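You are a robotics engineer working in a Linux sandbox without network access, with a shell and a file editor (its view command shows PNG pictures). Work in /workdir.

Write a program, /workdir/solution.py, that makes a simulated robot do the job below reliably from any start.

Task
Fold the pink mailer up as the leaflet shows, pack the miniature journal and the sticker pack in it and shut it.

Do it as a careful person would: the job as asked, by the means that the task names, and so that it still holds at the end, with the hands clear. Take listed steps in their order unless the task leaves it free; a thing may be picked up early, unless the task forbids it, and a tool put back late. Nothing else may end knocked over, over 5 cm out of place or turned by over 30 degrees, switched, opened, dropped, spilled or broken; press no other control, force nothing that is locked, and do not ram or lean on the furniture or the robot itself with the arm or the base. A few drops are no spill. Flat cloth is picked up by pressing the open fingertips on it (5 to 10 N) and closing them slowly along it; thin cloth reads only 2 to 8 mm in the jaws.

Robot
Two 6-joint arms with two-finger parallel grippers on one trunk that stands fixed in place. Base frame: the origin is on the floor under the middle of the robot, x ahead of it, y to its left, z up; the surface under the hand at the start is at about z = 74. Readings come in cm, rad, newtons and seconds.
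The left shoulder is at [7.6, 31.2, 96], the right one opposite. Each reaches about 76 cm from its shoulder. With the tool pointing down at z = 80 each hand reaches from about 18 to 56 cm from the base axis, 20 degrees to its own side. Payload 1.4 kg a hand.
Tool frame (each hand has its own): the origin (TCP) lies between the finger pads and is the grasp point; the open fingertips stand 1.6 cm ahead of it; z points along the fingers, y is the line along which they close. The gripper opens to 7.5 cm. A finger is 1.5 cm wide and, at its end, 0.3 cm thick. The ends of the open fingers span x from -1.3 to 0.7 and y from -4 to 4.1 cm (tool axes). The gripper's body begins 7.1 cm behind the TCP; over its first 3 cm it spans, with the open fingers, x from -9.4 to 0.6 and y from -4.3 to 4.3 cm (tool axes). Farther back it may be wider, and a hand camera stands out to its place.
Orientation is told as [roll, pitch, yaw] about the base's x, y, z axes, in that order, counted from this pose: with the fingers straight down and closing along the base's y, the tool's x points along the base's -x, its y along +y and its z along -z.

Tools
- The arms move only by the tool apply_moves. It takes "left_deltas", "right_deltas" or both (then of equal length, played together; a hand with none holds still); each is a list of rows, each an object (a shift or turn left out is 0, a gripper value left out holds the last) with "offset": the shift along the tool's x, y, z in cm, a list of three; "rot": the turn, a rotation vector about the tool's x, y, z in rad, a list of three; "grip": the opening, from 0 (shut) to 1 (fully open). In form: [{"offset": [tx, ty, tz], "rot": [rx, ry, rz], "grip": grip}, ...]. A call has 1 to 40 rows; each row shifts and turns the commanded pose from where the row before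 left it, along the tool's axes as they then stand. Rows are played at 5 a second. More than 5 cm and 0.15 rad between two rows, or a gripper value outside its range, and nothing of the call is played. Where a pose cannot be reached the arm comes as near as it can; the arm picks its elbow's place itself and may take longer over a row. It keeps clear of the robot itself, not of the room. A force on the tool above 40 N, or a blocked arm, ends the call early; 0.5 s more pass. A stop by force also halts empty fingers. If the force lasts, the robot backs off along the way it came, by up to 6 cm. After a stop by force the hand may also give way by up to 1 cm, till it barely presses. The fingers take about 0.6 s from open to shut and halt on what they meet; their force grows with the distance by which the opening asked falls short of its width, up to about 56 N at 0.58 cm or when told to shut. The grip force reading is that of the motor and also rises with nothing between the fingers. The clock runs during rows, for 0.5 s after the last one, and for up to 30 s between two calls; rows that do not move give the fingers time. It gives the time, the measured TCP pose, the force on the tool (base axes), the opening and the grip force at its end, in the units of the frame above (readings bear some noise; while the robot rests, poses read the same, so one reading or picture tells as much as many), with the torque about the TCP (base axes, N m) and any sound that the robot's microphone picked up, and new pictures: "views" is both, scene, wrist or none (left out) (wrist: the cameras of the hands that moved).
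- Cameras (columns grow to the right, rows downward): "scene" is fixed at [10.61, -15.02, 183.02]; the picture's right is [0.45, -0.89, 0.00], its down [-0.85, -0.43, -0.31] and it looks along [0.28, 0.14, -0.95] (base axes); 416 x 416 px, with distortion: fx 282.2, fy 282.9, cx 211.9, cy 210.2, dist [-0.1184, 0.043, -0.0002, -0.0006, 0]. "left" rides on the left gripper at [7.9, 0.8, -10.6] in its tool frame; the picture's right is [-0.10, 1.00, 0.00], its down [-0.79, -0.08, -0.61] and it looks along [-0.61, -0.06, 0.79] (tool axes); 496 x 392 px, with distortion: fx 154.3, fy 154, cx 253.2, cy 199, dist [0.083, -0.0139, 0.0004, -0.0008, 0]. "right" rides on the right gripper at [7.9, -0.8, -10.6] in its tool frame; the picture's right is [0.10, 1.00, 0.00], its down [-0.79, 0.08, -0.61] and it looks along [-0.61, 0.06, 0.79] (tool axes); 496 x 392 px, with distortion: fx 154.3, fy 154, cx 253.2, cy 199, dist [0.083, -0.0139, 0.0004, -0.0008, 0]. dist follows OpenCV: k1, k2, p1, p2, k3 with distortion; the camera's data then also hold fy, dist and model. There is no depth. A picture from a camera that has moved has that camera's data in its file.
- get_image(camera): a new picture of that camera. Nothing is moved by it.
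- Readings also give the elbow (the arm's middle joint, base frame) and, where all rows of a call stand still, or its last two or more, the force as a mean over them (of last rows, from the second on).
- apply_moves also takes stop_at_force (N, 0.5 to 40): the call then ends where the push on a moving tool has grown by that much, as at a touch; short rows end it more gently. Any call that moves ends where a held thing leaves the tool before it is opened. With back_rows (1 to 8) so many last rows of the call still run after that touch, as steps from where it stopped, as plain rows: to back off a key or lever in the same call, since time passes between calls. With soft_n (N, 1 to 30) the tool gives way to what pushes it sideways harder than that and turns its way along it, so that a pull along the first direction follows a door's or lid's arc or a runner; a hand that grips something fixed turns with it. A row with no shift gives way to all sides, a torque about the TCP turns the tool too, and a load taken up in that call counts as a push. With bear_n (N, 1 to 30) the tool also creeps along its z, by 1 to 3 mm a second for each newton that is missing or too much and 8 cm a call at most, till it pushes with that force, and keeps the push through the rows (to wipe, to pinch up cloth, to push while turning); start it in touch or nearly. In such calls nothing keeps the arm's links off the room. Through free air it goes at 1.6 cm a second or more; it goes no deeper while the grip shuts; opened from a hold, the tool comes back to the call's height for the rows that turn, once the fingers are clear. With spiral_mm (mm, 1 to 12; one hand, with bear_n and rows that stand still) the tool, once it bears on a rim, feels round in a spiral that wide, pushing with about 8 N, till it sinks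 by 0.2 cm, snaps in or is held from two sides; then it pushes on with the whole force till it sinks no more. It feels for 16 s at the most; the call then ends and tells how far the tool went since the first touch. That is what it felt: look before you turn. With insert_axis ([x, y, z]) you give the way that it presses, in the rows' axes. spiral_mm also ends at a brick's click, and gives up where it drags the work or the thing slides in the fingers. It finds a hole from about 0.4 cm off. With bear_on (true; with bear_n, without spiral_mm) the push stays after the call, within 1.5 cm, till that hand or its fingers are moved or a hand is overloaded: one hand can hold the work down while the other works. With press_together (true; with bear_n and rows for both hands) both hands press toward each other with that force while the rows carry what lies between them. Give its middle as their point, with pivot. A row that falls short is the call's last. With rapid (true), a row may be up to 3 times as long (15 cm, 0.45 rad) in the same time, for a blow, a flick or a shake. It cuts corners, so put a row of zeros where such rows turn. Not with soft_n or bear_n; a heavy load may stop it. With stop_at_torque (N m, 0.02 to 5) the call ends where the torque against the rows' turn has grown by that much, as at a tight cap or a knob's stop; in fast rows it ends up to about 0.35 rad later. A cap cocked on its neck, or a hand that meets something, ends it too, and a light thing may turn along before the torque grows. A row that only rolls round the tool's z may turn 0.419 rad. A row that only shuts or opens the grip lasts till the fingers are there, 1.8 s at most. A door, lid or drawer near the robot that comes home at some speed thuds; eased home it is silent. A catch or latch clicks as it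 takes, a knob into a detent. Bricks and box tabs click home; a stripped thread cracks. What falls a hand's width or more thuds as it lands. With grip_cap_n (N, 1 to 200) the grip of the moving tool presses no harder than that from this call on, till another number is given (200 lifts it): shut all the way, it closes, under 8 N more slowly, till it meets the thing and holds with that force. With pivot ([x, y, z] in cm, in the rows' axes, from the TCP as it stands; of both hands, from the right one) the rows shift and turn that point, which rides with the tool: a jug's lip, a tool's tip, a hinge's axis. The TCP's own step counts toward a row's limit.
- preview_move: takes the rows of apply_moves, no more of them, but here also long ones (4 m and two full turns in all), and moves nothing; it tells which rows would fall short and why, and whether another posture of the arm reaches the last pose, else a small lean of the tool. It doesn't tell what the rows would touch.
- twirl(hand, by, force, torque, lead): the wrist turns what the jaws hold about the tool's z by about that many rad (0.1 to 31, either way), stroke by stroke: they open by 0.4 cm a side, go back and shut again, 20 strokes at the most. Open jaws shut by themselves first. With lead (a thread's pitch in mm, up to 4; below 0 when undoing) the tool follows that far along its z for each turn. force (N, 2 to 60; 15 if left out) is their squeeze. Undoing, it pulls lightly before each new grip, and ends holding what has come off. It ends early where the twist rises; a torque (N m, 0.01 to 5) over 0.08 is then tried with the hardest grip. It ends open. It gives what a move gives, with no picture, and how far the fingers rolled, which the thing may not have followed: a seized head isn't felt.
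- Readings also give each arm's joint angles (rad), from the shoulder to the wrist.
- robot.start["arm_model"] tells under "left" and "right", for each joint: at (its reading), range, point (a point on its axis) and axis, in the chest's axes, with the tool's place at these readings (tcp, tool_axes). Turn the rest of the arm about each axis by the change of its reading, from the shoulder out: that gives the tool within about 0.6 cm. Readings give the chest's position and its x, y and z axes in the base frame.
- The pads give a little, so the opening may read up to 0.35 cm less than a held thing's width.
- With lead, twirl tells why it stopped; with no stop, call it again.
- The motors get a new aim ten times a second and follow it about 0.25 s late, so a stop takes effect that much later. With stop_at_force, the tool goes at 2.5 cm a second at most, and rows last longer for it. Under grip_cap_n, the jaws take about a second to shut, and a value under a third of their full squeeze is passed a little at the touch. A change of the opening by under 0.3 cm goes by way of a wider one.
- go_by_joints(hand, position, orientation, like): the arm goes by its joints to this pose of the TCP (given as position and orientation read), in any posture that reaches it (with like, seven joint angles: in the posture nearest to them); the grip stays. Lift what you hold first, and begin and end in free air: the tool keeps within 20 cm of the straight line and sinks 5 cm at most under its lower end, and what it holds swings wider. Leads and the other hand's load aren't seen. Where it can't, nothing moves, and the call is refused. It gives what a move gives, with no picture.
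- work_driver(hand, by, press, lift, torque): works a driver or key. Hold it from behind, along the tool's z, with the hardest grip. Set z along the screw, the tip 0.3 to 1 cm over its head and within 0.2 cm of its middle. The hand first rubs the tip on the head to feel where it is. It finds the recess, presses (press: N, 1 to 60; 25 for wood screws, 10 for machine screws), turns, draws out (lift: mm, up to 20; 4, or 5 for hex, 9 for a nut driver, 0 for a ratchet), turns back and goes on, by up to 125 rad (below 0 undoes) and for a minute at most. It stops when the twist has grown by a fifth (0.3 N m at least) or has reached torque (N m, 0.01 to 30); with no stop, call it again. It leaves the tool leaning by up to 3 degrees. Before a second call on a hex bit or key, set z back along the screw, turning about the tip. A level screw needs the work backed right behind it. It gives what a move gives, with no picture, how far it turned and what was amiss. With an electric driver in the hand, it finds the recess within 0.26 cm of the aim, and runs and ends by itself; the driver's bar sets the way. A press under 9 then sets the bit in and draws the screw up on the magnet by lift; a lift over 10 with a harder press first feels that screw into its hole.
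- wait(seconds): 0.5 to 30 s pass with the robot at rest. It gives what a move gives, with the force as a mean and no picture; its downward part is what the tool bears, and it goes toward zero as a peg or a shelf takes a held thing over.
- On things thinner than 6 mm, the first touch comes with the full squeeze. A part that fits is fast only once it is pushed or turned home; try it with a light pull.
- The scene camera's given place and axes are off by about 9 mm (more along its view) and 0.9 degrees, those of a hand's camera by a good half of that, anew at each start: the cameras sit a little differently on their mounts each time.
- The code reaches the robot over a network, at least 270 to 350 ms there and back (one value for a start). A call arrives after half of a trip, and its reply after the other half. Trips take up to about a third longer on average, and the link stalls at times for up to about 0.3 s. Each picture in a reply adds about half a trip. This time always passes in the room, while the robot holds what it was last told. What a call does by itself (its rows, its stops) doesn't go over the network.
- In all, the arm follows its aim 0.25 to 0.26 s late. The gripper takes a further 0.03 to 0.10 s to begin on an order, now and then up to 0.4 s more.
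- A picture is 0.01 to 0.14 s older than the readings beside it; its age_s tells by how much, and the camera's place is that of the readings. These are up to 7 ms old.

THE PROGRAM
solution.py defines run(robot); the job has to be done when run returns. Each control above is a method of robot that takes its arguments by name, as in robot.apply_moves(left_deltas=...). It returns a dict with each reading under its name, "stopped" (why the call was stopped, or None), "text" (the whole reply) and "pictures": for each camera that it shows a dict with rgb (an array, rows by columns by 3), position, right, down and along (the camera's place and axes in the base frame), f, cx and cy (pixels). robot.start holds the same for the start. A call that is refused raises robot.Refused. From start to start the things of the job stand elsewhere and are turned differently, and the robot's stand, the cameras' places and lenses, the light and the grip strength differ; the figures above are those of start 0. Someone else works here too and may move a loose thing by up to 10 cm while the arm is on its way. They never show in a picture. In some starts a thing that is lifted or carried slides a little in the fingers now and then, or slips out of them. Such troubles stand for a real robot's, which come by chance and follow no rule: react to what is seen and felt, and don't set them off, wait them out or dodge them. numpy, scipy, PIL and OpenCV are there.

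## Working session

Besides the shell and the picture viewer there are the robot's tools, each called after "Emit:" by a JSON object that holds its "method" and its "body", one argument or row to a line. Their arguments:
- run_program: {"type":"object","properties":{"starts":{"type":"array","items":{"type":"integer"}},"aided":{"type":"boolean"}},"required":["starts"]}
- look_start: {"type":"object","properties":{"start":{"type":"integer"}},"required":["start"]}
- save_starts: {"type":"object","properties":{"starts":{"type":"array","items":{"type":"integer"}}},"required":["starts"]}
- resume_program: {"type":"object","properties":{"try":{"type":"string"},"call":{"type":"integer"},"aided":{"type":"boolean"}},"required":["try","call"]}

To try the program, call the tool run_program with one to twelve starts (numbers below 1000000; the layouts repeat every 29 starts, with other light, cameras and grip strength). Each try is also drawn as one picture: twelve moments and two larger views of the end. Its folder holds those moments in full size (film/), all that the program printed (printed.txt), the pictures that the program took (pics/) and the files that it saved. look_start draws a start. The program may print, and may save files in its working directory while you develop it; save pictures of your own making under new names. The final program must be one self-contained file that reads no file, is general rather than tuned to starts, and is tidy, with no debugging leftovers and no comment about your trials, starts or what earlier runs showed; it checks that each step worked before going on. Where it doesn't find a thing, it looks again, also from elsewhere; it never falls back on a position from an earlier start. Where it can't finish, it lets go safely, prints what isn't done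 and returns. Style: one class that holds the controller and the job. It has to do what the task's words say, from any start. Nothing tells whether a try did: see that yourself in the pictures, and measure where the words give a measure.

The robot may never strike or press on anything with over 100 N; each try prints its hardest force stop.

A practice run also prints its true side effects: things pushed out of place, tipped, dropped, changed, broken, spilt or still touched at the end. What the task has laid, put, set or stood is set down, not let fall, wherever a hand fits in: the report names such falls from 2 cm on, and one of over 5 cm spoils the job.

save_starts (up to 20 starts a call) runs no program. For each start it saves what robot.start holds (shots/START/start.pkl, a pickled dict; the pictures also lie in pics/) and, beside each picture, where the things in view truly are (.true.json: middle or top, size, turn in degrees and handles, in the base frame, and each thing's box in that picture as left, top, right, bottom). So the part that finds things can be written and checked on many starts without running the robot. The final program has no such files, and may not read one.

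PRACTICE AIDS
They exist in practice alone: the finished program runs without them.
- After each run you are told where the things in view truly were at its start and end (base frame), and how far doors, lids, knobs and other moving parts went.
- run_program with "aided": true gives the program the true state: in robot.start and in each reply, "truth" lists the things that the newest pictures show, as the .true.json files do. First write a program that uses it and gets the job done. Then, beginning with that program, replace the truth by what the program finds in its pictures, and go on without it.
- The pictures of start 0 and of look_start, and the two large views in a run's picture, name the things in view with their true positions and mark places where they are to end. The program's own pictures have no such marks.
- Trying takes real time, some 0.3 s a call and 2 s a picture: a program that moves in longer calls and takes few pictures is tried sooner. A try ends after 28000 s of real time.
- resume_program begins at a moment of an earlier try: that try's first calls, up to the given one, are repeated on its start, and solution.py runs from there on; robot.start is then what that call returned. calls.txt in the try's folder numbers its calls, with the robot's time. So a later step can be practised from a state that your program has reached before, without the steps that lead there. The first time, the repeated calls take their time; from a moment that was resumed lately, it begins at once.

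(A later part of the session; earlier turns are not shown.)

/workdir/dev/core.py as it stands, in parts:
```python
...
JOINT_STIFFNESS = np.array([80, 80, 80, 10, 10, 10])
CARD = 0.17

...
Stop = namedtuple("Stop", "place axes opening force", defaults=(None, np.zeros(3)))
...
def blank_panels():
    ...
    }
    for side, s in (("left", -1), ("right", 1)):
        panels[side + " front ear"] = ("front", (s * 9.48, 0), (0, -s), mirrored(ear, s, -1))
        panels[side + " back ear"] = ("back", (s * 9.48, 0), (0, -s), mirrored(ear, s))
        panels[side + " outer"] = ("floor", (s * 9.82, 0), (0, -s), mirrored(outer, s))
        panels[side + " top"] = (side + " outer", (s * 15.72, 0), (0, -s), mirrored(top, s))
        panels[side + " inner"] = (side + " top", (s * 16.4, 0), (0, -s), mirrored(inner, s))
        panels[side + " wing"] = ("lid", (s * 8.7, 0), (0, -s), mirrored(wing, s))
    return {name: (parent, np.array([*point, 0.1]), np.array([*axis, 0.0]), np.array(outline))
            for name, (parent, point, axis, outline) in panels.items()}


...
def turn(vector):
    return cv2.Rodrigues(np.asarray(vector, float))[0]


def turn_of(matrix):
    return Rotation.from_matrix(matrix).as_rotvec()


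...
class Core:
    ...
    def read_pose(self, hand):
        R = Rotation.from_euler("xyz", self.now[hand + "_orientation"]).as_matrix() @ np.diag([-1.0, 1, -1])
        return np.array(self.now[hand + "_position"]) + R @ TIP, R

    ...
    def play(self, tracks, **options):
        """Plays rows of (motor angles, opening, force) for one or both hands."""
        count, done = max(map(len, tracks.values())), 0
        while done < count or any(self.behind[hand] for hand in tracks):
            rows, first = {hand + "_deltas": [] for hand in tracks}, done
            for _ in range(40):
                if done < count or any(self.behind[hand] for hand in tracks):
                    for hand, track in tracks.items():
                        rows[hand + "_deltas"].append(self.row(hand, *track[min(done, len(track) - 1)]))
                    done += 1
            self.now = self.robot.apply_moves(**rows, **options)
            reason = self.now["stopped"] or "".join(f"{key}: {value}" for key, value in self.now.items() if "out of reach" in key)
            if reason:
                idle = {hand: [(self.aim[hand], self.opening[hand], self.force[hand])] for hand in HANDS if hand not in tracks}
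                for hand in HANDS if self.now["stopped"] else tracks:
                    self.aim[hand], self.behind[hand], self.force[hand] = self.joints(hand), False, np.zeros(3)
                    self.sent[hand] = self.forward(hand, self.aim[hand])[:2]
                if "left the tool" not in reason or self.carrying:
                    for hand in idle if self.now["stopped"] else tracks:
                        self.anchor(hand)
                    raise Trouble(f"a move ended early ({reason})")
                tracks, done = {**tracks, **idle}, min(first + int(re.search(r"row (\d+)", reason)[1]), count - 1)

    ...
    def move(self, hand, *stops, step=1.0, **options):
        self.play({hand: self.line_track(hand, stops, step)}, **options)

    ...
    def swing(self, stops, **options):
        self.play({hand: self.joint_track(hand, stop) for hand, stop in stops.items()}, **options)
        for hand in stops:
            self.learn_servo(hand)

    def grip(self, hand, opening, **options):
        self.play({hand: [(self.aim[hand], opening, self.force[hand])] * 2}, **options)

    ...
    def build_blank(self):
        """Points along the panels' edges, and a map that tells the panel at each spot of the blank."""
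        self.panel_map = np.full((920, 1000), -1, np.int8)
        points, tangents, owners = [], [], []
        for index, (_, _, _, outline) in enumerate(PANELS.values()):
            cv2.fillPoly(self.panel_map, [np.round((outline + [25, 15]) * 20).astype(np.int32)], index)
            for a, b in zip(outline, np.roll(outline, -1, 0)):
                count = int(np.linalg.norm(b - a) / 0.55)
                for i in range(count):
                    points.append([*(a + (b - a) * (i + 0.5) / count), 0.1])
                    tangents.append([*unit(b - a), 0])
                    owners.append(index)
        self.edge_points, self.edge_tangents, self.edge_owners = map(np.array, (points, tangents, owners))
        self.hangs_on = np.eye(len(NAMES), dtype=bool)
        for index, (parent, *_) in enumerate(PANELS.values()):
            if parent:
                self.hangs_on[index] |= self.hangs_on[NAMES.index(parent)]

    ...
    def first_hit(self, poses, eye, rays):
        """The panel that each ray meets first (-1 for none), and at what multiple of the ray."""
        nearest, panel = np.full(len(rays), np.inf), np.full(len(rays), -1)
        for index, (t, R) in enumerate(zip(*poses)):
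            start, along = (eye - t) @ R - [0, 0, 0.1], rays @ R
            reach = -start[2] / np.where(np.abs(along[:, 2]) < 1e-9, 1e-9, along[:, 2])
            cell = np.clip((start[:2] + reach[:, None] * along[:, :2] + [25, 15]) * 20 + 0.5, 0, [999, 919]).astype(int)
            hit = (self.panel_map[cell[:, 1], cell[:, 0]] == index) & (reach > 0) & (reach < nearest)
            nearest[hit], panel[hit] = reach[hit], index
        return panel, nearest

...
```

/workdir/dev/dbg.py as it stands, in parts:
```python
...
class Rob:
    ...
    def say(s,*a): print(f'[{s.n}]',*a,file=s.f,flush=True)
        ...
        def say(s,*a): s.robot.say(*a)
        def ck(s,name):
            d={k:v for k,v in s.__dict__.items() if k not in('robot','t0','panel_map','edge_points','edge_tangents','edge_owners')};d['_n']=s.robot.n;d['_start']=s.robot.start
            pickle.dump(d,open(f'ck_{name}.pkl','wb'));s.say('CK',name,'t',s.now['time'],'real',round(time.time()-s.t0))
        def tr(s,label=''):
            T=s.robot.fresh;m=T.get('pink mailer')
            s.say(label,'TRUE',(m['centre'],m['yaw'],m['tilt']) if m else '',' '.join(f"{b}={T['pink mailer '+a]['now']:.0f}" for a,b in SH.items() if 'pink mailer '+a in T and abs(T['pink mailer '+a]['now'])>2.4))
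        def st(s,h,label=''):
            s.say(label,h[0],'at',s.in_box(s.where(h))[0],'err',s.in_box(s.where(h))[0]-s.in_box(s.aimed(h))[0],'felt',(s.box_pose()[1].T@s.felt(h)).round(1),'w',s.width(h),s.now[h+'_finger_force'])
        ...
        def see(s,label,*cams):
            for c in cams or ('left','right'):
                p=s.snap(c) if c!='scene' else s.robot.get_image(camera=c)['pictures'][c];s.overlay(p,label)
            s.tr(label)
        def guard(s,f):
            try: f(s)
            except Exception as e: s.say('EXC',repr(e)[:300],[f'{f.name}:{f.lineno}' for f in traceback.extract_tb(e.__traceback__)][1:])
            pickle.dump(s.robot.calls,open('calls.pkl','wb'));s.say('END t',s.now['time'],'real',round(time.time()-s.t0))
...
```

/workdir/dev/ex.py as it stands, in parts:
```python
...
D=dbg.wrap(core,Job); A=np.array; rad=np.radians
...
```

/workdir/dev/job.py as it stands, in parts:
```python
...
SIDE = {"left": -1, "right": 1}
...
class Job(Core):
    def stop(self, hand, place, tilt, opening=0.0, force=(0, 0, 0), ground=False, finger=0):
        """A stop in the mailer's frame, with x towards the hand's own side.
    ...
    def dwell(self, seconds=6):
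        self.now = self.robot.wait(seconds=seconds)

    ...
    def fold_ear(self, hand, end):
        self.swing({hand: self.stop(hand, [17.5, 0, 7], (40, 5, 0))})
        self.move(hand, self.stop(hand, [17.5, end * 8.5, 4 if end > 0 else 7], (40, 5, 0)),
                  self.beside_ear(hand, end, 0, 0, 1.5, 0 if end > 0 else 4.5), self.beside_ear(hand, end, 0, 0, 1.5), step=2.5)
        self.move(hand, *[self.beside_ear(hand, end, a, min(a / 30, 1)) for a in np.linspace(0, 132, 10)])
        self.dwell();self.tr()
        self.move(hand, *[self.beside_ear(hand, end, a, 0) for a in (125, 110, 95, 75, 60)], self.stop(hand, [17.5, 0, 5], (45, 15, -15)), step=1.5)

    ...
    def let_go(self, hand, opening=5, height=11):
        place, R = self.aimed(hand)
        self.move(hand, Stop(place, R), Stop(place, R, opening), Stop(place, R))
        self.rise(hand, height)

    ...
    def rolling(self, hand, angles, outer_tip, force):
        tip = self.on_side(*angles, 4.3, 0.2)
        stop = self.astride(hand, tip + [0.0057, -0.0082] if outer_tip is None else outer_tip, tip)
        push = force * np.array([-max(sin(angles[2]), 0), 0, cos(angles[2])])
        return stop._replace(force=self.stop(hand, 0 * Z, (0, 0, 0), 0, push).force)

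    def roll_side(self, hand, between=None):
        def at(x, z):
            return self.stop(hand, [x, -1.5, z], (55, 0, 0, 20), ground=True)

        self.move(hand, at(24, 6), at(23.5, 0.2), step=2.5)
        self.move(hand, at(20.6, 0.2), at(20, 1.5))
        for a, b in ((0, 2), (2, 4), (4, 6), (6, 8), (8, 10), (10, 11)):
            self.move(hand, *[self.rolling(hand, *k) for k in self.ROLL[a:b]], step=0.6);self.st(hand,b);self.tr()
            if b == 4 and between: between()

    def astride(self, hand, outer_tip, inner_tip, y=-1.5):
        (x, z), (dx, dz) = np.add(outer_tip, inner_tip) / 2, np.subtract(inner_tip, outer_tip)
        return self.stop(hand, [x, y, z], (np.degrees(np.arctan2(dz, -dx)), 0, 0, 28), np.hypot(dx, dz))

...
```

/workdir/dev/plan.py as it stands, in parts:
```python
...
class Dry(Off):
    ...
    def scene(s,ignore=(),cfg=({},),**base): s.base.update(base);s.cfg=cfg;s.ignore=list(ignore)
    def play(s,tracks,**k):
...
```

View /workdir/view/a.png

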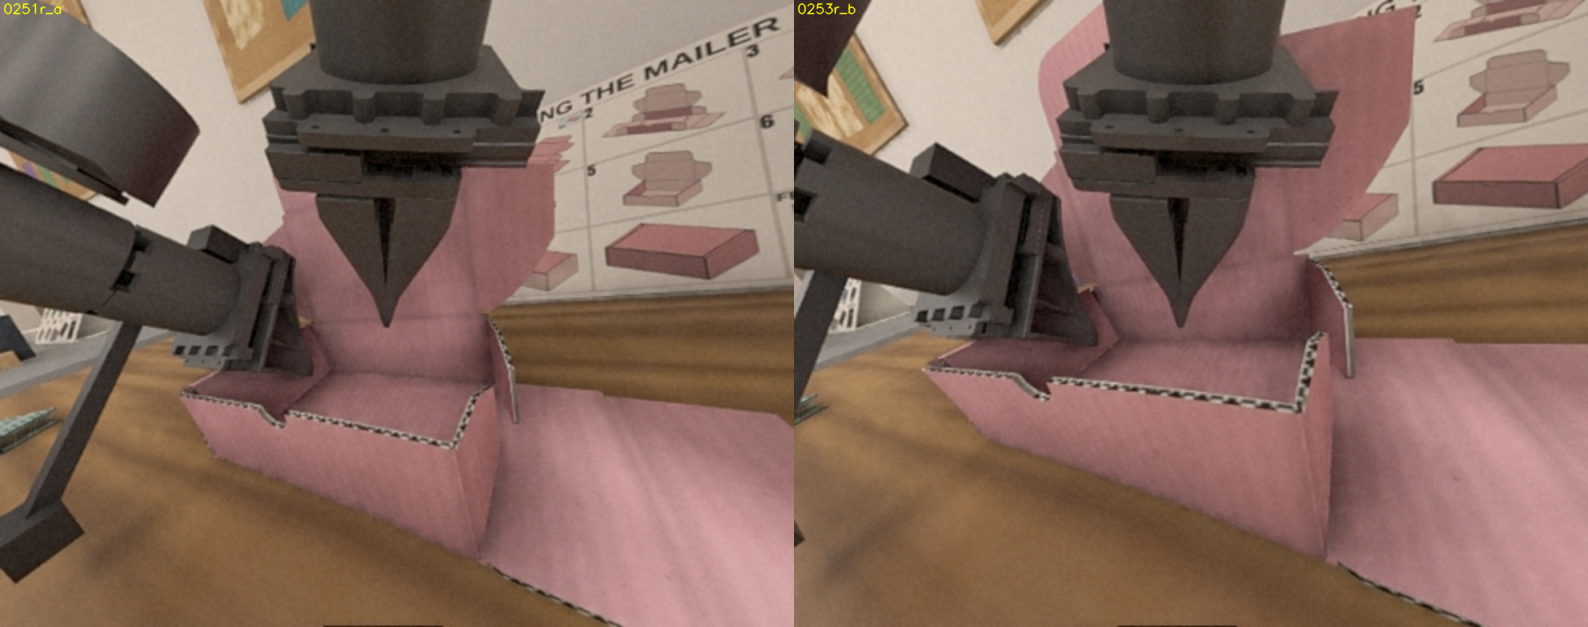

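```bash
cd /workdir; cat > solution.py <<'E'
import sys; sys.path.insert(0,'/workdir/dev')
from ex import *
def exp(s):
    h='left';o='right'
    def at(y,z,sw,w,f=0): return s.stop(h,[9.48,y,z],(-2,0,0,sw),w,-f*Z)
    def fr(y,z,w): return s.stop(o,[5,y,z],(25,0,90),w)
    s.swing({o:fr(-6.8,11,4)});s.move(o,fr(-6.8,2.6,4),step=2);s.move(o,fr(-6.3,2.6,1.4),fr(-5.9,2.6,0),step=.2);s.grip(o,0);s.st(o);s.tr();s.ck('f90')
    for a,b in ((1.3,.95),(.95,.6)):
        s.play({h:[(s.aim[h],w,s.force[h]) for w in np.linspace(a,b,25)]},grip_cap_n=200);s.st(h);s.tr()
    s.move(h,at(2.5,1.7,52,.6,30),step=.2);s.st(h);s.tr()
    s.grip(h,0);s.st(h);s.tr()
    s.move(h,at(2.5,1.7,52,0,0),step=.2);s.grip(h,4);s.st(h);s.tr()
def run(robot): D(robot,'/workdir/runs/060_start1/ck_free.pkl').guard(exp)
E
```

```text
(no output)
```

Emit:
{"method": "resume_program", "body": {
  "try": "060_start1",
  "call": 240,
  "aided": true
}}

```text
start 1: the program ran to its end; ended at 650 s after 8 calls; force stops 0; side effects: mailer front is still touched; mailer left side is still touched; mailer left inner is still touched; mailer left roll is still touched; picture: runs/061_start1/film.png
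truly, at the start (base frame, cm): pink mailer middle [37.6, -0.7, 74.1], turned -84.0 degrees; miniature journal middle [31.5, 42.5, 74.9], turned 28.0 degrees; pink mailer inside top [38.0, -0.7, 74.3], turned -84.0 degrees; sticker pack middle [26.7, -28.2, 74.8], turned 44.0 degrees; pink mailer right front ear middle [30.2, -13.7, 74.1], turned to -0.0 degrees (shut 90.0, open 0.0); pink mailer left inner wall middle [35.6, 18.5, 74.1], turned to 0.0 degrees (shut 90.0, open 0.0); pink mailer left wall top middle [35.9, 15.3, 74.1], turned to 0.0 degrees (shut 90.0, open 0.0); pink mailer left outer wall middle [36.2, 12.0, 74.1], turned to -0.0 degrees (shut 90.0, open 0.0); pink mailer right outer wall middle [38.9, -13.4, 74.1], turned to -0.0 degrees (shut 90.0, open 0.0); pink mailer right wall top middle [39.2, -16.7, 74.1], turned to 0.0 degrees (shut 90.0, open 0.0); pink mailer right inner wall middle [39.6, -19.9, 74.1], turned to 0.0 degrees (shut 90.0, open 0.0); pink mailer left front ear middle [27.6, 10.4, 74.1], turned to -0.0 degrees (shut 90.0, open 0.0); pink mailer left back ear middle [45.0, 12.2, 74.1], turned to 0.0 degrees (shut 90.0, open 0.0); pink mailer front wall middle [28.8, -1.6, 74.1], turned to 0.0 degrees (shut 90.0, open 0.0); pink mailer right back ear middle [47.5, -11.8, 74.1], turned to 0.0 degrees (shut 90.0, open 0.0); pink mailer left lid wing middle [54.0, 11.9, 74.1], turned to 0.0 degrees (shut 90.0, open 0.0)
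truly, at the end (base frame, cm): pink mailer middle [41.5, 0.1, 74.2], turned -92.0 degrees; miniature journal middle [31.5, 42.5, 74.9], turned 28.0 degrees; pink mailer inside top [41.9, 0.1, 74.3], turned -92.0 degrees; sticker pack middle [26.7, -28.2, 74.8], turned 44.0 degrees; pink mailer left back ear middle [45.2, 9.4, 77.1], turned to 89.8 degrees (shut 90.0, open 0.0); pink mailer left outer wall middle [41.8, 9.9, 77.1], turned to 90.3 degrees (shut 90.0, open 0.0); pink mailer left inner wall middle [41.7, 9.2, 77.4], turned to 109.1 degrees (shut 90.0, open 0.0); pink mailer left wall top middle [41.8, 9.5, 80.2], turned to 71.1 degrees (shut 90.0, open 0.0); pink mailer left front ear middle [38.5, 9.7, 77.0], turned to 89.8 degrees (shut 90.0, open 0.0); pink mailer right front ear middle [37.9, -9.6, 77.0], turned to 83.9 degrees (shut 90.0, open 0.0); pink mailer front wall middle [35.6, 0.2, 77.1], turned to 90.0 degrees (shut 90.0, open 0.0); pink mailer left lid wing middle [47.9, 10.7, 85.9], turned to 5.3 degrees (shut 90.0, open 0.0); pink mailer right outer wall middle [41.1, -12.7, 74.2], turned to 0.2 degrees (shut 90.0, open 0.0); pink mailer back wall middle [47.6, -0.1, 77.1], turned to 86.0 degrees (shut 90.0, open 0.0); pink mailer right back ear middle [44.7, -10.3, 77.1], turned to 73.6 degrees (shut 90.0, open 0.0); pink mailer lid middle [47.7, -0.1, 85.8], turned to 4.3 degrees (shut 90.0, open 0.0)
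truly, parts that move: pink mailer right front ear turns from 90 (shut) to 0 (open) degrees: -0 at the start, -0 to 89.2 on the way, 83.9 at the end; pink mailer left inner wall turns from 90 (shut) to 0 (open) degrees: 0 at the start, 0 to 109.6 on the way, 109.1 at the end; pink mailer left wall top turns from 90 (shut) to 0 (open) degrees: 0 at the start, 0 to 71.1 on the way, 71.1 at the end; pink mailer left outer wall turns from 90 (shut) to 0 (open) degrees: -0 at the start, -0 to 90.4 on the way, 90.3 at the end; pink mailer right outer wall turns from 90 (shut) to 0 (open) degrees: -0 at the start, -0 to 0.3 on the way, 0.2 at the end; pink mailer right wall top turns from 90 (shut) to 0 (open) degrees: 0 at the start, 0 to 1 on the way, 0.9 at the end; pink mailer right inner wall turns from 90 (shut) to 0 (open) degrees: 0 at the start, 0 to 0 on the way, -0 at the end; pink mailer left front ear turns from 90 (shut) to 0 (open) degrees: -0 at the start, -0 to 90 on the way, 89.8 at the end
```

```bash
cd /workdir; dev/L; dev/T left 061_start1 | cut -c1-100
```

```text
/workdir/runs/061_start1
[244]  r at [ 4.94 -5.92  2.42] err [-0.06 -0.03 -0.18] felt [ 0.5 -0.2  1.4] w 0.21 56.9
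[244]  TRUE ([41.5, 0.1, 74.1], -92.0, 0) F=89 B=91 lid=4 Lfe=90 Lo=90 Lt=70 Li=105 Lw=5 Rfe=84 Rbe=74
[244] CK f90 t 630.5 real 10
[245]  l at [-9.47  2.29  1.51] err [ 0.01 -0.21 -0.19] felt [  0.    0.5 -14.7] w 1.17 17.9
[245]  TRUE ([41.5, 0.0, 74.2], -92.0, 0) F=90 B=86 lid=4 Lfe=90 Lo=90 Lt=69 Li=108 Lw=5 Rfe=84 Rbe=74
[246]  l at [-9.7   2.17  1.4 ] err [-0.22 -0.33 -0.3 ] felt [  0.3   0.7 -14.9] w 0.88 22.7
[246]  TRUE ([41.5, 0.0, 74.1], -92.0, 0) F=90 B=86 lid=4 Lfe=90 Lo=90 Lt=70 Li=110 Lw=5 Rfe=84 Rbe=74
[247] TEXT stops so far: 1
[247] TEXT stopped in row 3 (left hand): the arm was blocked; the commanded pose is now the measured one
[248] TEXT stops so far: 1
[248] EXC Trouble('a move ended early (stopped in row 3 (left hand): the arm was blocked; the commanded pose is now the measured one)') ['exp:10', 'move:324', 'play:248']
[248] END t 650.3 real 32
061 0 [89.7, 70.4, 104.7] tab x 8.663 z 0.106 [85.0, 91.4, 89.5, None] 1.39 [41.9, 9.3, 80.3] [41.9,
061 1 [89.7, 70.4, 104.7] tab x 8.663 z 0.106 [85.0, 91.3, 89.5, None] 1.39 [41.9, 9.3, 80.3] [41.9,
061 2 [89.7, 70.3, 104.7] tab x 8.653 z 0.108 [89.3, 91.3, 89.5, None] 1.38 [41.9, 9.3, 80.3] [41.8,
061 3 [89.7, 70.3, 104.7] tab x 8.653 z 0.108 [89.4, 91.3, 89.5, None] 1.38 [41.9, 9.3, 80.3] [41.8,
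061 4 [90.4, 68.8, 107.7] tab x 8.816 z 0.100 [89.7, 86.1, 90.0, None] 1.17 [41.8, 9.2, 80.3] [41.8,
061 5 [90.4, 70.5, 109.6] tab x 9.189 z 0.073 [89.8, 86.0, 90.0, None] 0.88 [41.8, 9.2, 80.3] [41.8,
061 6 [90.2, 71.1, 109.0] tab x 9.187 z 0.068 [90.0, 86.0, 89.7, None] 0.88 [41.7, 9.2, 80.3] [41.7,
061 7 [90.3, 71.1, 109.0] tab x 9.187 z 0.067 [90.0, 86.0, 89.8, None] 0.88 [41.7, 9.2, 80.3] [41.7,
```

```bash
cd /workdir; cat > solution.py <<'E'
import sys; sys.path.insert(0,'/workdir/dev')
from ex import *
def exp(s):
    h='left';o='right'
    def at(y,z,sw,w,f=0): return s.stop(h,[9.48,y,z],(-2,0,0,sw),w,-f*Z)
    s.grip(h,0,grip_cap_n=30);s.st(h);s.tr()
    for c in (10,5,3):
        s.grip(h,0,grip_cap_n=c);s.st(h,c);s.tr()
    s.move(h,at(2.5,1.5,52,0,20),step=.2);s.st(h);s.tr()
    s.grip(h,4);s.st(h);s.tr();s.move(h,at(2.5,1.7,52,4,0),at(2,3,45,4,0),step=.2);s.st(h);s.tr()
def run(robot): D(robot,'/workdir/runs/061_start1/ck_f90.pkl').guard(exp)
E
```

```text
(no output)
```

Emit:
{"method": "resume_program", "body": {
  "try": "061_start1",
  "call": 244,
  "aided": true
}}

```text
start 1: the program ran to its end; ended at 640 s after 7 calls; force stops 0; side effects: mailer front is still touched; mailer left side is still touched; mailer left roll is still touched; picture: runs/062_start1/film.png
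truly, at the start (base frame, cm): pink mailer middle [37.6, -0.7, 74.1], turned -84.0 degrees; miniature journal middle [31.5, 42.5, 74.9], turned 28.0 degrees; pink mailer inside top [38.0, -0.7, 74.3], turned -84.0 degrees; sticker pack middle [26.7, -28.2, 74.8], turned 44.0 degrees; pink mailer right front ear middle [30.2, -13.7, 74.1], turned to -0.0 degrees (shut 90.0, open 0.0); pink mailer left inner wall middle [35.6, 18.5, 74.1], turned to 0.0 degrees (shut 90.0, open 0.0); pink mailer left wall top middle [35.9, 15.3, 74.1], turned to 0.0 degrees (shut 90.0, open 0.0); pink mailer left outer wall middle [36.2, 12.0, 74.1], turned to -0.0 degrees (shut 90.0, open 0.0); pink mailer right outer wall middle [38.9, -13.4, 74.1], turned to -0.0 degrees (shut 90.0, open 0.0); pink mailer right wall top middle [39.2, -16.7, 74.1], turned to 0.0 degrees (shut 90.0, open 0.0); pink mailer right inner wall middle [39.6, -19.9, 74.1], turned to 0.0 degrees (shut 90.0, open 0.0); pink mailer left front ear middle [27.6, 10.4, 74.1], turned to -0.0 degrees (shut 90.0, open 0.0); pink mailer left back ear middle [45.0, 12.2, 74.1], turned to 0.0 degrees (shut 90.0, open 0.0); pink mailer front wall middle [28.8, -1.6, 74.1], turned to 0.0 degrees (shut 90.0, open 0.0); pink mailer right back ear middle [47.5, -11.8, 74.1], turned to 0.0 degrees (shut 90.0, open 0.0); pink mailer left lid wing middle [54.0, 11.9, 74.1], turned to 0.0 degrees (shut 90.0, open 0.0)
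truly, at the end (base frame, cm): pink mailer middle [41.5, 0.1, 74.1], turned -92.0 degrees; miniature journal middle [31.5, 42.5, 74.9], turned 28.0 degrees; pink mailer inside top [41.9, 0.0, 74.3], turned -92.0 degrees; sticker pack middle [26.7, -28.2, 74.8], turned 44.0 degrees; pink mailer left back ear middle [45.1, 9.4, 77.0], turned to 89.5 degrees (shut 90.0, open 0.0); pink mailer left inner wall middle [41.8, 9.2, 77.2], turned to 93.7 degrees (shut 90.0, open 0.0); pink mailer left outer wall middle [41.9, 9.9, 77.1], turned to 89.5 degrees (shut 90.0, open 0.0); pink mailer left wall top middle [41.9, 9.6, 80.1], turned to 85.6 degrees (shut 90.0, open 0.0); pink mailer right front ear middle [37.8, -9.6, 77.0], turned to 83.9 degrees (shut 90.0, open 0.0); pink mailer left front ear middle [38.6, 9.7, 77.0], turned to 89.5 degrees (shut 90.0, open 0.0); pink mailer front wall middle [35.6, 0.3, 77.1], turned to 89.7 degrees (shut 90.0, open 0.0); pink mailer back wall middle [47.4, -0.2, 77.1], turned to 90.2 degrees (shut 90.0, open 0.0); pink mailer left lid wing middle [47.1, 10.7, 85.9], turned to 5.3 degrees (shut 90.0, open 0.0); pink mailer right outer wall middle [41.0, -12.7, 74.2], turned to 0.2 degrees (shut 90.0, open 0.0); pink mailer right back ear middle [44.5, -10.3, 77.0], turned to 73.6 degrees (shut 90.0, open 0.0); pink mailer lid middle [46.9, -0.1, 85.8], turned to 4.3 degrees (shut 90.0, open 0.0)
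truly, parts that move: pink mailer right front ear turns from 90 (shut) to 0 (open) degrees: -0 at the start, -0 to 83.9 on the way, 83.9 at the end; pink mailer left inner wall turns from 90 (shut) to 0 (open) degrees: 0 at the start, 0 to 109.5 on the way, 93.7 at the end; pink mailer left wall top turns from 90 (shut) to 0 (open) degrees: 0 at the start, 0 to 85.6 on the way, 85.6 at the end; pink mailer left outer wall turns from 90 (shut) to 0 (open) degrees: -0 at the start, -0 to 90.5 on the way, 89.5 at the end; pink mailer right outer wall turns from 90 (shut) to 0 (open) degrees: -0 at the start, -0 to 0.2 on the way, 0.2 at the end; pink mailer right wall top turns from 90 (shut) to 0 (open) degrees: 0 at the start, 0 to 1 on the way, 0.9 at the end; pink mailer right inner wall turns from 90 (shut) to 0 (open) degrees: 0 at the start, 0 to 0 on the way, 0 at the end; pink mailer left front ear turns from 90 (shut) to 0 (open) degrees: -0 at the start, -0 to 90.7 on the way, 89.5 at the end
```

```bash
cd /workdir; dev/L; dev/T left 062_start1 | cut -c1-100
```

```text
/workdir/runs/062_start1
[245]  l at [-9.59  2.19  1.42] err [-0.11 -0.31 -0.28] felt [  0.1   0.5 -14.6] w 1.03 25.1
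[245]  TRUE ([41.5, 0.0, 74.1], -92.0, 0) F=90 B=90 lid=4 Lfe=91 Lo=90 Lt=69 Li=110 Lw=5 Rfe=84 Rbe=74
[246] 10 l at [-9.65  2.12  1.37] err [-0.17 -0.38 -0.33] felt [  0.1   0.6 -14.7] w 0.91 11.3
[246]  TRUE ([41.5, 0.0, 74.1], -92.0, 0) F=90 B=90 lid=4 Lfe=90 Lo=90 Lt=71 Li=109 Lw=5 Rfe=84 Rbe=74
[247] 5 l at [-9.67  2.18  1.36] err [-0.19 -0.32 -0.34] felt [  0.2   0.4 -14.6] w 0.95 7.5
[247]  TRUE ([41.5, 0.0, 74.1], -92.0, 0) F=90 B=90 lid=4 Lfe=90 Lo=90 Lt=79 Li=101 Lw=5 Rfe=84 Rbe=74
[248] TEXT heard: click, click
[248] 3 l at [-9.65  2.21  1.39] err [-0.17 -0.28 -0.31] felt [  0.2   0.3 -14.6] w 0.94 7.1
[248]  TRUE ([41.5, 0.0, 74.1], -92.0, 0) F=90 B=90 lid=4 Lfe=90 Lo=90 Lt=80 Li=100 Lw=5 Rfe=84 Rbe=74
[249]  l at [-9.75  1.94  0.93] err [-0.27 -0.56 -0.57] felt [  0.2   0.7 -19.4] w 0.94 7.3
[249]  TRUE ([41.5, 0.0, 74.1], -92.0, 0) F=90 B=90 lid=4 Lfe=90 Lo=90 Lt=80 Li=100 Lw=5 Rfe=84 Rbe=74
[250] TEXT stops so far: 1
[250] TEXT stopped in row 2 (left hand): the arm was blocked; the commanded pose is now the measured one
[251] TEXT stops so far: 1
[251] EXC Trouble('a move ended early (stopped in row 2 (left hand): the arm was blocked; the commanded pose is now the measured one)') ['exp:10', 'grip:335', 'play:248']
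[251] END t 639.9 real 12
062 0 [90.5, 68.7, 109.5] tab x 8.996 z 0.093 [89.5, 90.2, 90.7, None] 1.03 [41.9, 9.2, 80.3] [41.8,
062 1 [90.3, 71.2, 108.9] tab x 9.186 z 0.066 [89.6, 90.2, 89.8, None] 0.91 [41.8, 9.2, 80.3] [41.8,
062 2 [89.8, 79.1, 101.2] tab x 9.184 z -0.019 [89.6, 90.2, 89.6, None] 0.95 [41.8, 9.2, 80.2] [41.8
062 3 [89.9, 80.1, 100.3] tab x 9.192 z -0.032 [89.6, 90.2, 89.6, None] 0.94 [41.8, 9.2, 80.2] [41.8
062 4 [90.0, 80.1, 100.3] tab x 9.192 z -0.033 [89.6, 90.2, 89.6, None] 0.94 [41.8, 9.2, 80.2] [41.8
062 5 [89.5, 85.6, 93.7] tab x 9.067 z -0.091 [89.7, 90.2, 89.5, None] 4.03 [41.8, 9.3, 80.1] [41.8,
062 6 [89.5, 85.6, 93.7] tab x 9.067 z -0.091 [89.7, 90.2, 89.5, None] 4.04 [41.8, 9.3, 80.1] [41.8,
```

```bash
cd /workdir; cat > solution.py <<'E'
import sys; sys.path.insert(0,'/workdir/dev')
from ex import *
def lag(s,h):
    p,R=s.read_pose(h);q,S=s.sent[h];s.say('lag',np.linalg.norm(p-R@TIP-q+S@TIP),np.linalg.norm(turn_of(R.T@S)))
def exp(s):
    h='left';o='right'
    def at(y,z,sw,w,f=0): return s.stop(h,[9.48,y,z],(-2,0,0,sw),w,-f*Z)
    s.grip(h,0,grip_cap_n=200);s.st(h);s.tr();lag(s,h)
    s.grip(h,0,grip_cap_n=3);s.st(h);s.tr();s.dwell(1);s.tr();s.say(s.now.get('heard'))
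    s.grip(h,1.6,grip_cap_n=200);s.st(h);s.tr();lag(s,h)
    s.move(h,at(2.5,1.7,52,1.6,0),at(1,2,35,1.6,0),step=.3);s.st(h);s.tr();s.ck('clicked')
    s.move(h,at(1,2,35,5),at(0,9,35,5));s.tr();s.let_go(o);s.tr();s.dwell(20);s.see('a');s.ck('left')
def run(robot): D(robot,'/workdir/runs/061_start1/ck_f90.pkl').guard(exp)
E
```

```text
(no output)
```

Emit:
{"method": "resume_program", "body": {
  "try": "061_start1",
  "call": 244,
  "aided": true
}}

```text
start 1: the program ran to its end; ended at 667 s after 11 calls; force stops 0; side effects: none; picture: runs/063_start1/film.png
truly, at the start (base frame, cm): pink mailer middle [37.6, -0.7, 74.1], turned -84.0 degrees; miniature journal middle [31.5, 42.5, 74.9], turned 28.0 degrees; pink mailer inside top [38.0, -0.7, 74.3], turned -84.0 degrees; sticker pack middle [26.7, -28.2, 74.8], turned 44.0 degrees; pink mailer right front ear middle [30.2, -13.7, 74.1], turned to -0.0 degrees (shut 90.0, open 0.0); pink mailer left inner wall middle [35.6, 18.5, 74.1], turned to 0.0 degrees (shut 90.0, open 0.0); pink mailer left wall top middle [35.9, 15.3, 74.1], turned to 0.0 degrees (shut 90.0, open 0.0); pink mailer left outer wall middle [36.2, 12.0, 74.1], turned to -0.0 degrees (shut 90.0, open 0.0); pink mailer right outer wall middle [38.9, -13.4, 74.1], turned to -0.0 degrees (shut 90.0, open 0.0); pink mailer right wall top middle [39.2, -16.7, 74.1], turned to 0.0 degrees (shut 90.0, open 0.0); pink mailer right inner wall middle [39.6, -19.9, 74.1], turned to 0.0 degrees (shut 90.0, open 0.0); pink mailer left front ear middle [27.6, 10.4, 74.1], turned to -0.0 degrees (shut 90.0, open 0.0); pink mailer left back ear middle [45.0, 12.2, 74.1], turned to 0.0 degrees (shut 90.0, open 0.0); pink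 mailer front wall middle [28.8, -1.6, 74.1], turned to 0.0 degrees (shut 90.0, open 0.0); pink mailer right back ear middle [47.5, -11.8, 74.1], turned to 0.0 degrees (shut 90.0, open 0.0); pink mailer left lid wing middle [54.0, 11.9, 74.1], turned to 0.0 degrees (shut 90.0, open 0.0)
truly, at the end (base frame, cm): pink mailer middle [41.5, 0.1, 74.1], turned -92.0 degrees; miniature journal middle [31.5, 42.5, 74.9], turned 28.0 degrees; pink mailer inside top [41.9, 0.0, 74.3], turned -92.0 degrees; sticker pack middle [26.7, -28.2, 74.8], turned 44.0 degrees; pink mailer left wall top middle [41.8, 9.6, 80.1], turned to 86.3 degrees (shut 90.0, open 0.0); pink mailer left lid wing middle [47.5, 10.8, 85.9], turned to 4.5 degrees (shut 90.0, open 0.0); pink mailer left inner wall middle [41.7, 9.2, 77.2], turned to 93.0 degrees (shut 90.0, open 0.0); pink mailer left outer wall middle [41.8, 9.9, 77.1], turned to 89.5 degrees (shut 90.0, open 0.0); pink mailer left front ear middle [38.5, 9.7, 77.0], turned to 89.5 degrees (shut 90.0, open 0.0); pink mailer left back ear middle [45.1, 9.5, 77.0], turned to 89.5 degrees (shut 90.0, open 0.0); pink mailer lid middle [47.3, -0.1, 85.8], turned to 4.0 degrees (shut 90.0, open 0.0); pink mailer front wall middle [35.6, 0.2, 77.1], turned to 89.7 degrees (shut 90.0, open 0.0); pink mailer right front ear middle [37.9, -9.6, 77.0], turned to 83.8 degrees (shut 90.0, open 0.0); pink mailer right lid wing middle [46.8, -11.0, 85.9], turned to 6.9 degrees (shut 90.0, open 0.0); pink mailer back wall middle [47.5, -0.1, 77.1], turned to 88.3 degrees (shut 90.0, open 0.0); pink mailer tuck flap middle [47.0, -0.1, 94.1], turned to -0.2 degrees (shut 90.0, open 0.0)
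truly, parts that move: pink mailer right front ear turns from 90 (shut) to 0 (open) degrees: -0 at the start, -0 to 83.9 on the way, 83.8 at the end; pink mailer left inner wall turns from 90 (shut) to 0 (open) degrees: 0 at the start, 0 to 105.6 on the way, 93 at the end; pink mailer left wall top turns from 90 (shut) to 0 (open) degrees: 0 at the start, 0 to 86.3 on the way, 86.3 at the end; pink mailer left outer wall turns from 90 (shut) to 0 (open) degrees: -0 at the start, -0 to 90.4 on the way, 89.5 at the end; pink mailer right outer wall turns from 90 (shut) to 0 (open) degrees: -0 at the start, -0 to 0.2 on the way, 0.2 at the end; pink mailer right wall top turns from 90 (shut) to 0 (open) degrees: 0 at the start, 0 to 1 on the way, 0.9 at the end; pink mailer right inner wall turns from 90 (shut) to 0 (open) degrees: 0 at the start, 0 to 0 on the way, 0 at the end; pink mailer left front ear turns from 90 (shut) to 0 (open) degrees: -0 at the start, -0 to 89.9 on the way, 89.5 at the end
```

```bash
cd /workdir; dev/L; dev/T left 063_start1 | cut -c1-100; dev/V 2 0.8 '*'
```

```text
/workdir/runs/063_start1
[245]  l at [-9.64  2.12  1.37] err [-0.16 -0.38 -0.33] felt [  0.1   0.6 -14.7] w 0.86 57.2
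[245]  TRUE ([41.5, 0.0, 74.1], -92.0, 0) F=89 B=89 lid=5 Lfe=90 Lo=90 Lt=75 Li=106 Lw=6 Rfe=84 Rbe=74
[245] lag 10.689945382718765 0.3317480994124993
[246] TEXT heard: click, click
[246]  l at [-9.66  2.18  1.36] err [-0.18 -0.32 -0.34] felt [  0.1   0.3 -14.6] w 0.95 6.8
[246]  TRUE ([41.5, 0.0, 74.1], -92.0, 0) F=89 B=89 lid=5 Lfe=90 Lo=90 Lt=80 Li=100 Lw=6 Rfe=84 Rbe=74
[247]  TRUE ([41.5, 0.0, 74.1], -92.0, 0) F=89 B=89 lid=5 Lfe=90 Lo=90 Lt=80 Li=100 Lw=6 Rfe=84 Rbe=74
[247] None
[248]  l at [-9.42  2.13  1.29] err [ 0.06 -0.37 -0.41] felt [ -0.1   0.7 -15.1] w 1.64 0.1
[248]  TRUE ([41.5, 0.0, 74.1], -92.0, 0) F=90 B=89 lid=5 Lfe=90 Lo=90 Lt=86 Li=94 Lw=6 Rfe=84 Rbe=74
[248] lag 10.65309707900815 0.33529575571526665
[249]  l at [-9.37  1.58  2.43] err [0.12 0.58 0.43] felt [ 0.4  0.1 -1.7] w 1.65 0.0
[249]  TRUE ([41.5, 0.1, 74.2], -92.0, 0) F=90 B=88 lid=4 Lfe=90 Lo=90 Lt=86 Li=93 Lw=4 Rfe=84 Rbe=74
[249] CK clicked t 638.6 real 12
[250]  TRUE ([41.5, 0.1, 74.2], -92.0, 0) F=90 B=88 lid=4 Lfe=90 Lo=90 Lt=86 Li=93 Lw=4 Rfe=84 Rbe=74
[252]  TRUE ([41.5, 0.1, 74.1], -92.0, 0) F=90 B=88 lid=4 Lfe=90 Lo=90 Lt=86 Li=93 Lw=4 Rfe=84 Rbe=74 Rw=7
[255] a TRUE ([41.5, 0.1, 74.1], -92.0, 0) F=90 B=88 lid=4 Lfe=90 Lbe=90 Lo=90 Lt=86 Li=93 Lw=4 Rfe=84 Rw=7
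[255] CK left t 666.1 real 29
[255] END t 666.1 real 29
063 0 [90.4, 74.7, 105.6] tab x 9.196 z 0.025 [89.1, 88.9, 89.9, None] 0.86 [41.8, 9.1, 80.2] [41.8,
063 1 [89.8, 80.1, 100.2] tab x 9.182 z -0.031 [89.4, 88.9, 89.6, None] 0.95 [41.8, 9.2, 80.2] [41.8
063 2 [89.9, 80.2, 100.2] tab x 9.192 z -0.033 [89.4, 88.9, 89.6, None] 0.95 [41.8, 9.2, 80.2] [41.8
063 3 [90.2, 85.6, 94.5] tab x 9.153 z -0.100 [89.5, 88.9, 89.7, None] 1.64 [41.8, 9.2, 80.1] [41.8,
063 4 [89.5, 86.3, 93.0] tab x 9.067 z -0.099 [89.7, 88.3, 89.5, None] 1.65 [41.7, 9.3, 80.1] [41.7,
063 5 [89.5, 86.3, 93.0] tab x 9.067 z -0.099 [89.7, 88.3, 89.5, None] 5.04 [41.7, 9.3, 80.1] [41.7,
063 6 [89.5, 86.3, 93.0] tab x 9.067 z -0.099 [89.7, 88.3, 89.5, None] 5.04 [41.7, 9.3, 80.1] [41.7,
063 7 [89.5, 86.3, 93.0] tab x 9.067 z -0.099 [89.7, 88.3, 89.5, None] 5.04 [41.7, 9.3, 80.1] [41.7,
063 8 [89.5, 86.3, 93.0] tab x 9.067 z -0.099 [89.7, 88.3, 89.5, None] 5.04 [41.7, 9.3, 80.1] [41.7,
063 9 [89.5, 86.3, 93.0] tab x 9.067 z -0.099 [89.7, 88.3, 89.5, None] None [41.7, 9.3, 80.1] [41.7,
063 10 [89.5, 86.3, 93.0] tab x 9.067 z -0.099 [89.7, 88.3, 89.5, 89.5] None [41.7, 9.3, 80.1] [41.7
```

View /workdir/view/a.png

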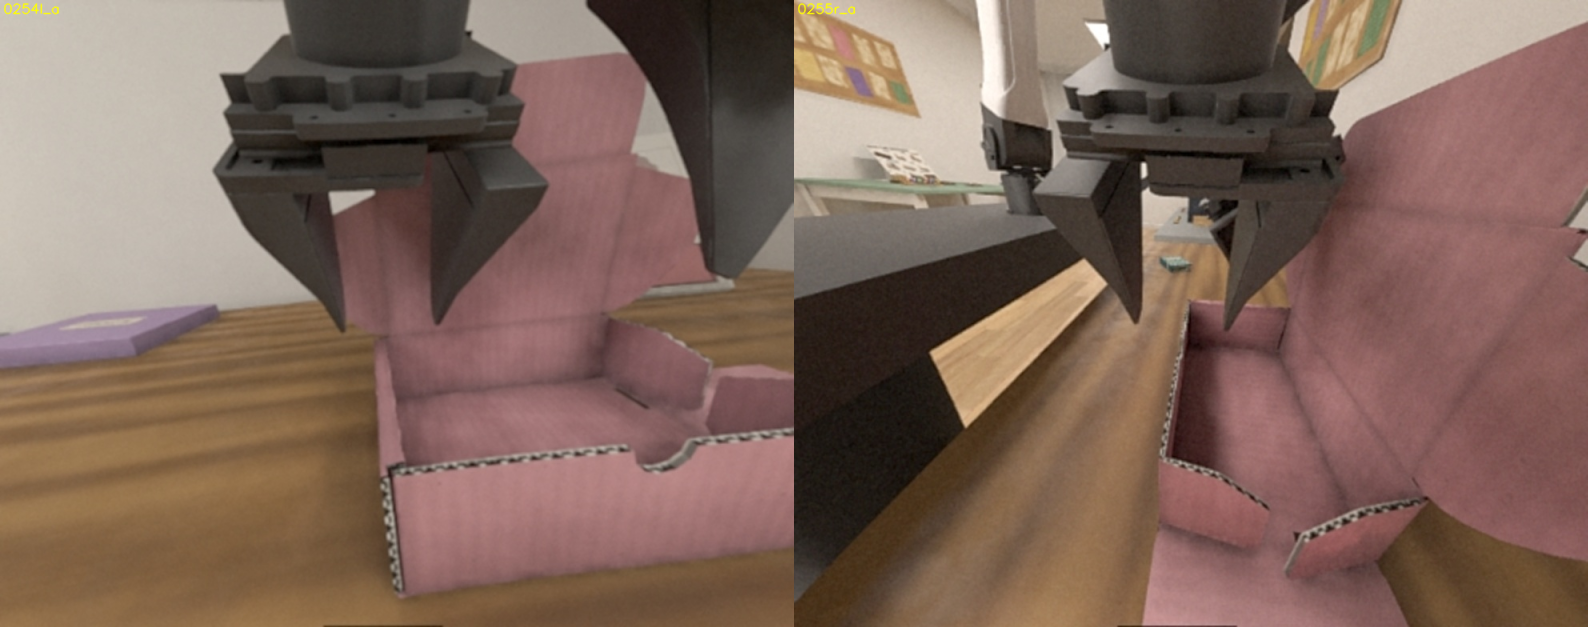

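```bash
cd /workdir; python3 - <<'E'
s=open('dev/core.py').read()
s=s.replace("""            self.now = self.robot.apply_moves(**rows, **options)
""","""            self.now = self.robot.apply_moves(**rows, **options)
            self.sounds += re.findall("click|thud", str(self.now.get("heard")))
""")
s=s.replace("CARD = 0.17","CARD = 0.28").replace("np.array([*point, 0.1])","np.array([*point, CARD / 2])").replace("(i + 0.5) / count), 0.1])","(i + 0.5) / count), CARD / 2])").replace("[0, 0, 0.1], rays","[0, 0, CARD / 2], rays")
open('/tmp/core_new.py','w').write(s)
s=open('dev/core.py').read()
s=s.replace("""            self.now = self.robot.apply_moves(**rows, **options)
""","""            self.now = self.robot.apply_moves(**rows, **options)
            self.sounds += re.findall("click|thud", str(self.now.get("heard")))
""")
open('dev/core.py','w').write(s)
s=open('dev/job.py').read()
a=s.index("    def roll_side");b=s.index("    def astride")
s=s[:a]+'''    def roll_side(self, hand, under=None):
        def at(x, z):
            return self.stop(hand, [x, -1.5, z], (55, 0, 0, 20), ground=True)

        self.move(hand, at(24, 6), at(23.5, 0.2), step=2.5)
        self.move(hand, at(20.6, 0.2), at(20, 1.5))
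        if under: under()
        for a, b in ((0, 2), (2, 4), (4, 8), (8, 11)):
            self.move(hand, *[self.rolling(hand, *k) for k in self.ROLL[a:b]], step=0.6);self.st(hand,b);self.tr()

    def on_wall(self, hand, opening, force=0, y=2.5, z=1.7, sweep=52):
        return self.stop(hand, [9.48, y, z], (-2, 0, 0, sweep), opening, -force * Z)

    def seat_tabs(self, hand):
        self.move(hand, self.on_wall(hand, 1.6, 0, -1.5, 2, 28), self.on_wall(hand, 1.6), step=0.6)
        self.move(hand, self.on_wall(hand, 1.6, 14));self.st(hand);self.tr()
        self.sounds = []
        for _ in range(3):
            self.grip(hand, 0);self.tr()
            self.grip(hand, 0, grip_cap_n=3);self.tr()
            self.grip(hand, 1.6, grip_cap_n=200);self.st(hand);self.tr()
            if "click" in self.sounds:
                break
        self.move(hand, self.on_wall(hand, 1.6), self.on_wall(hand, 1.6, 0, 0, 2.5, 30), step=0.4)
        return "click" in self.sounds

    def tipped(self, stop, hand, degrees):
        """A stop turned outwards about the floor's edge on the hand's side."""
        hinge = self.at([SIDE[hand] * 10, 0, 0], np.eye(3))
        R = turn(hinge.axes[:, 1] * np.radians(degrees) * SIDE[hand])
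        return Stop(hinge.place + R @ (stop.place - hinge.place), R @ stop.axes, stop.opening, stop.force)

'''+s[b:]
s=s.replace("np.linspace(0, 132, 10)","np.linspace(0, 143, 11)").replace("for a in (125, 110, 95, 75, 60)","for a in (135, 120, 105, 90, 75, 60)")
open('dev/job.py','w').write(s)
E
cat > /tmp/e.py <<'E'
def exp(s):
    h='left';o='right'
    hold=lambda w,f=0: s.on_wall(h,w,f,0,2.5,30)
    s.move(h,hold(5),hold(1.6));s.grip(h,0);s.move(h,hold(0,10));s.st(h);s.tr()
    s.grip(o,0);s.fold_ear(o,1);s.tr();s.ck('ear')
    s.move(h,hold(0,2),s.tipped(hold(0,2),h,6));s.tr()
    def under(): s.tr();s.move(h,hold(0,2),hold(0,14));s.tr()
    s.roll_side(o,under);s.ck('tent')
    s.say(s.seat_tabs(o));s.tr();s.ck('tray')
E
cat > /tmp/p.py <<'E'
import sys;sys.path.insert(0,'/workdir/dev')
from plan import *
exec(open('/tmp/e.py').read())
s=Dry(41,0,-90);s.sounds=[]
s.scene(['left outer','left top','left inner','left front ear','left back ear','right back ear','right outer','right top','right inner'],F=90,B=88,lid=4,Lfe=90,Lbe=90,Rfe=84,Rbe=74,Lo=90,Lt=86,Li=94,Lw=5,Rw=8)
s.swing({'left':s.on_wall('left',5,0,0,9,35),'right':s.stop('right',[5,-5.9,11],(25,0,90),5)});print('--')
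exp(s)
E
python3 /tmp/p.py; (echo "import sys; sys.path.insert(0,'/workdir/dev')
from ex import *"; cat /tmp/e.py; echo "def run(robot): D(robot,'/workdir/runs/063_start1/ck_left.pkl').guard(exp)") > solution.py
```

```text
<module>:6 l tuck:fing 0.4 @[-13.5  -1.5  12.6]
<module>:6 r other 0.8 @[ 5.  -5.9 11. ]
--
<module>:7/exp:4 l other -0.1 @[-9.5 -0.   6.2]
<module>:7/exp:4 l other 0.1 @[-9.5 -0.   2.5]
<module>:7/exp:4 l other 0.1 @[-9.5 -0.   2.5]
<module>:7/exp:5 r other 0.4 @[ 5.  -5.9 11. ]
<module>:7/exp:5/fold_ear:117 r other 0.8 @[ 5.3 -5.7 10.8] | tuck:body 0.4 @[ 9.7 -3.5  8.8] | right wing:fing -0.5 @[12.5 -2.2  7.9]
<module>:7/exp:5/fold_ear:120 r right front ear:tip 1.3 @[8.5 2.4 3.5] | right wing:body 0.1 @[6.4 3.7 3.7]
<module>:7/exp:5/fold_ear:122 r right wing:body 0.4 @[6.8 3.4 3.7] | right front ear:tip 1.3 @[8.7 2.3 3.5]
<module>:7/exp:6 l left wing:fing 0.7 @[-9.7 -0.   2.5]
<module>:7/exp:8/roll_side:214 r table 0.7 @[23.5 -1.5  0.5]
<module>:7/exp:8/roll_side:215 r table 0.7 @[20.6 -1.5  0.5]
<module>:7/exp:8/roll_side:216/under:7 l left wing:fing 0.7 @[-9.6 -0.   2.5]
<module>:7/exp:8/roll_side:218 r right front ear:tip 1.2 @[ 9.7 -1.5  8.2]
<module>:7/exp:8/roll_side:218 r right front ear:tip 0.3 @[ 8.  -1.5  3.5]
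<module>:7/exp:8/roll_side:218 r right front ear:tip 0.1 @[ 9.3 -1.5  1.7]
<module>:7/exp:9/seat_tabs:224 r right front ear:tip 0.1 @[9.5 1.4 1.8] | right front ear:fing 0.1 @[9.5 2.5 1.7]
<module>:7/exp:9/seat_tabs:225 r right front ear:fing 0.1 @[9.5 2.5 1.7]
<module>:7/exp:9/seat_tabs:228 r right front ear:fing -0.6 @[9.5 2.5 1.7]
<module>:7/exp:9/seat_tabs:229 r right front ear:fing -0.6 @[9.5 2.5 1.7]
<module>:7/exp:9/seat_tabs:230 r right front ear:fing 0.1 @[9.5 2.5 1.7]
<module>:7/exp:9/seat_tabs:228 r right front ear:fing -0.6 @[9.5 2.5 1.7]
<module>:7/exp:9/seat_tabs:229 r right front ear:fing -0.6 @[9.5 2.5 1.7]
<module>:7/exp:9/seat_tabs:230 r right front ear:fing 0.1 @[9.5 2.5 1.7]
<module>:7/exp:9/seat_tabs:228 r right front ear:fing -0.6 @[9.5 2.5 1.7]
<module>:7/exp:9/seat_tabs:229 r right front ear:fing -0.6 @[9.5 2.5 1.7]
<module>:7/exp:9/seat_tabs:230 r right front ear:fing 0.1 @[9.5 2.5 1.7]
<module>:7/exp:9/seat_tabs:233 r right front ear:fing 0.1 @[9.5 2.5 1.7] | right front ear:tip 0.2 @[9.5 1.1 2.2]
```

```bash
cd /workdir; sed -i 's/s.grip(o,0);s.fold_ear/s.move(o,s.stop(o,[18,-7,10],(30,5,30)),step=2.5);s.fold_ear/' solution.py
```

```text
(no output)
```

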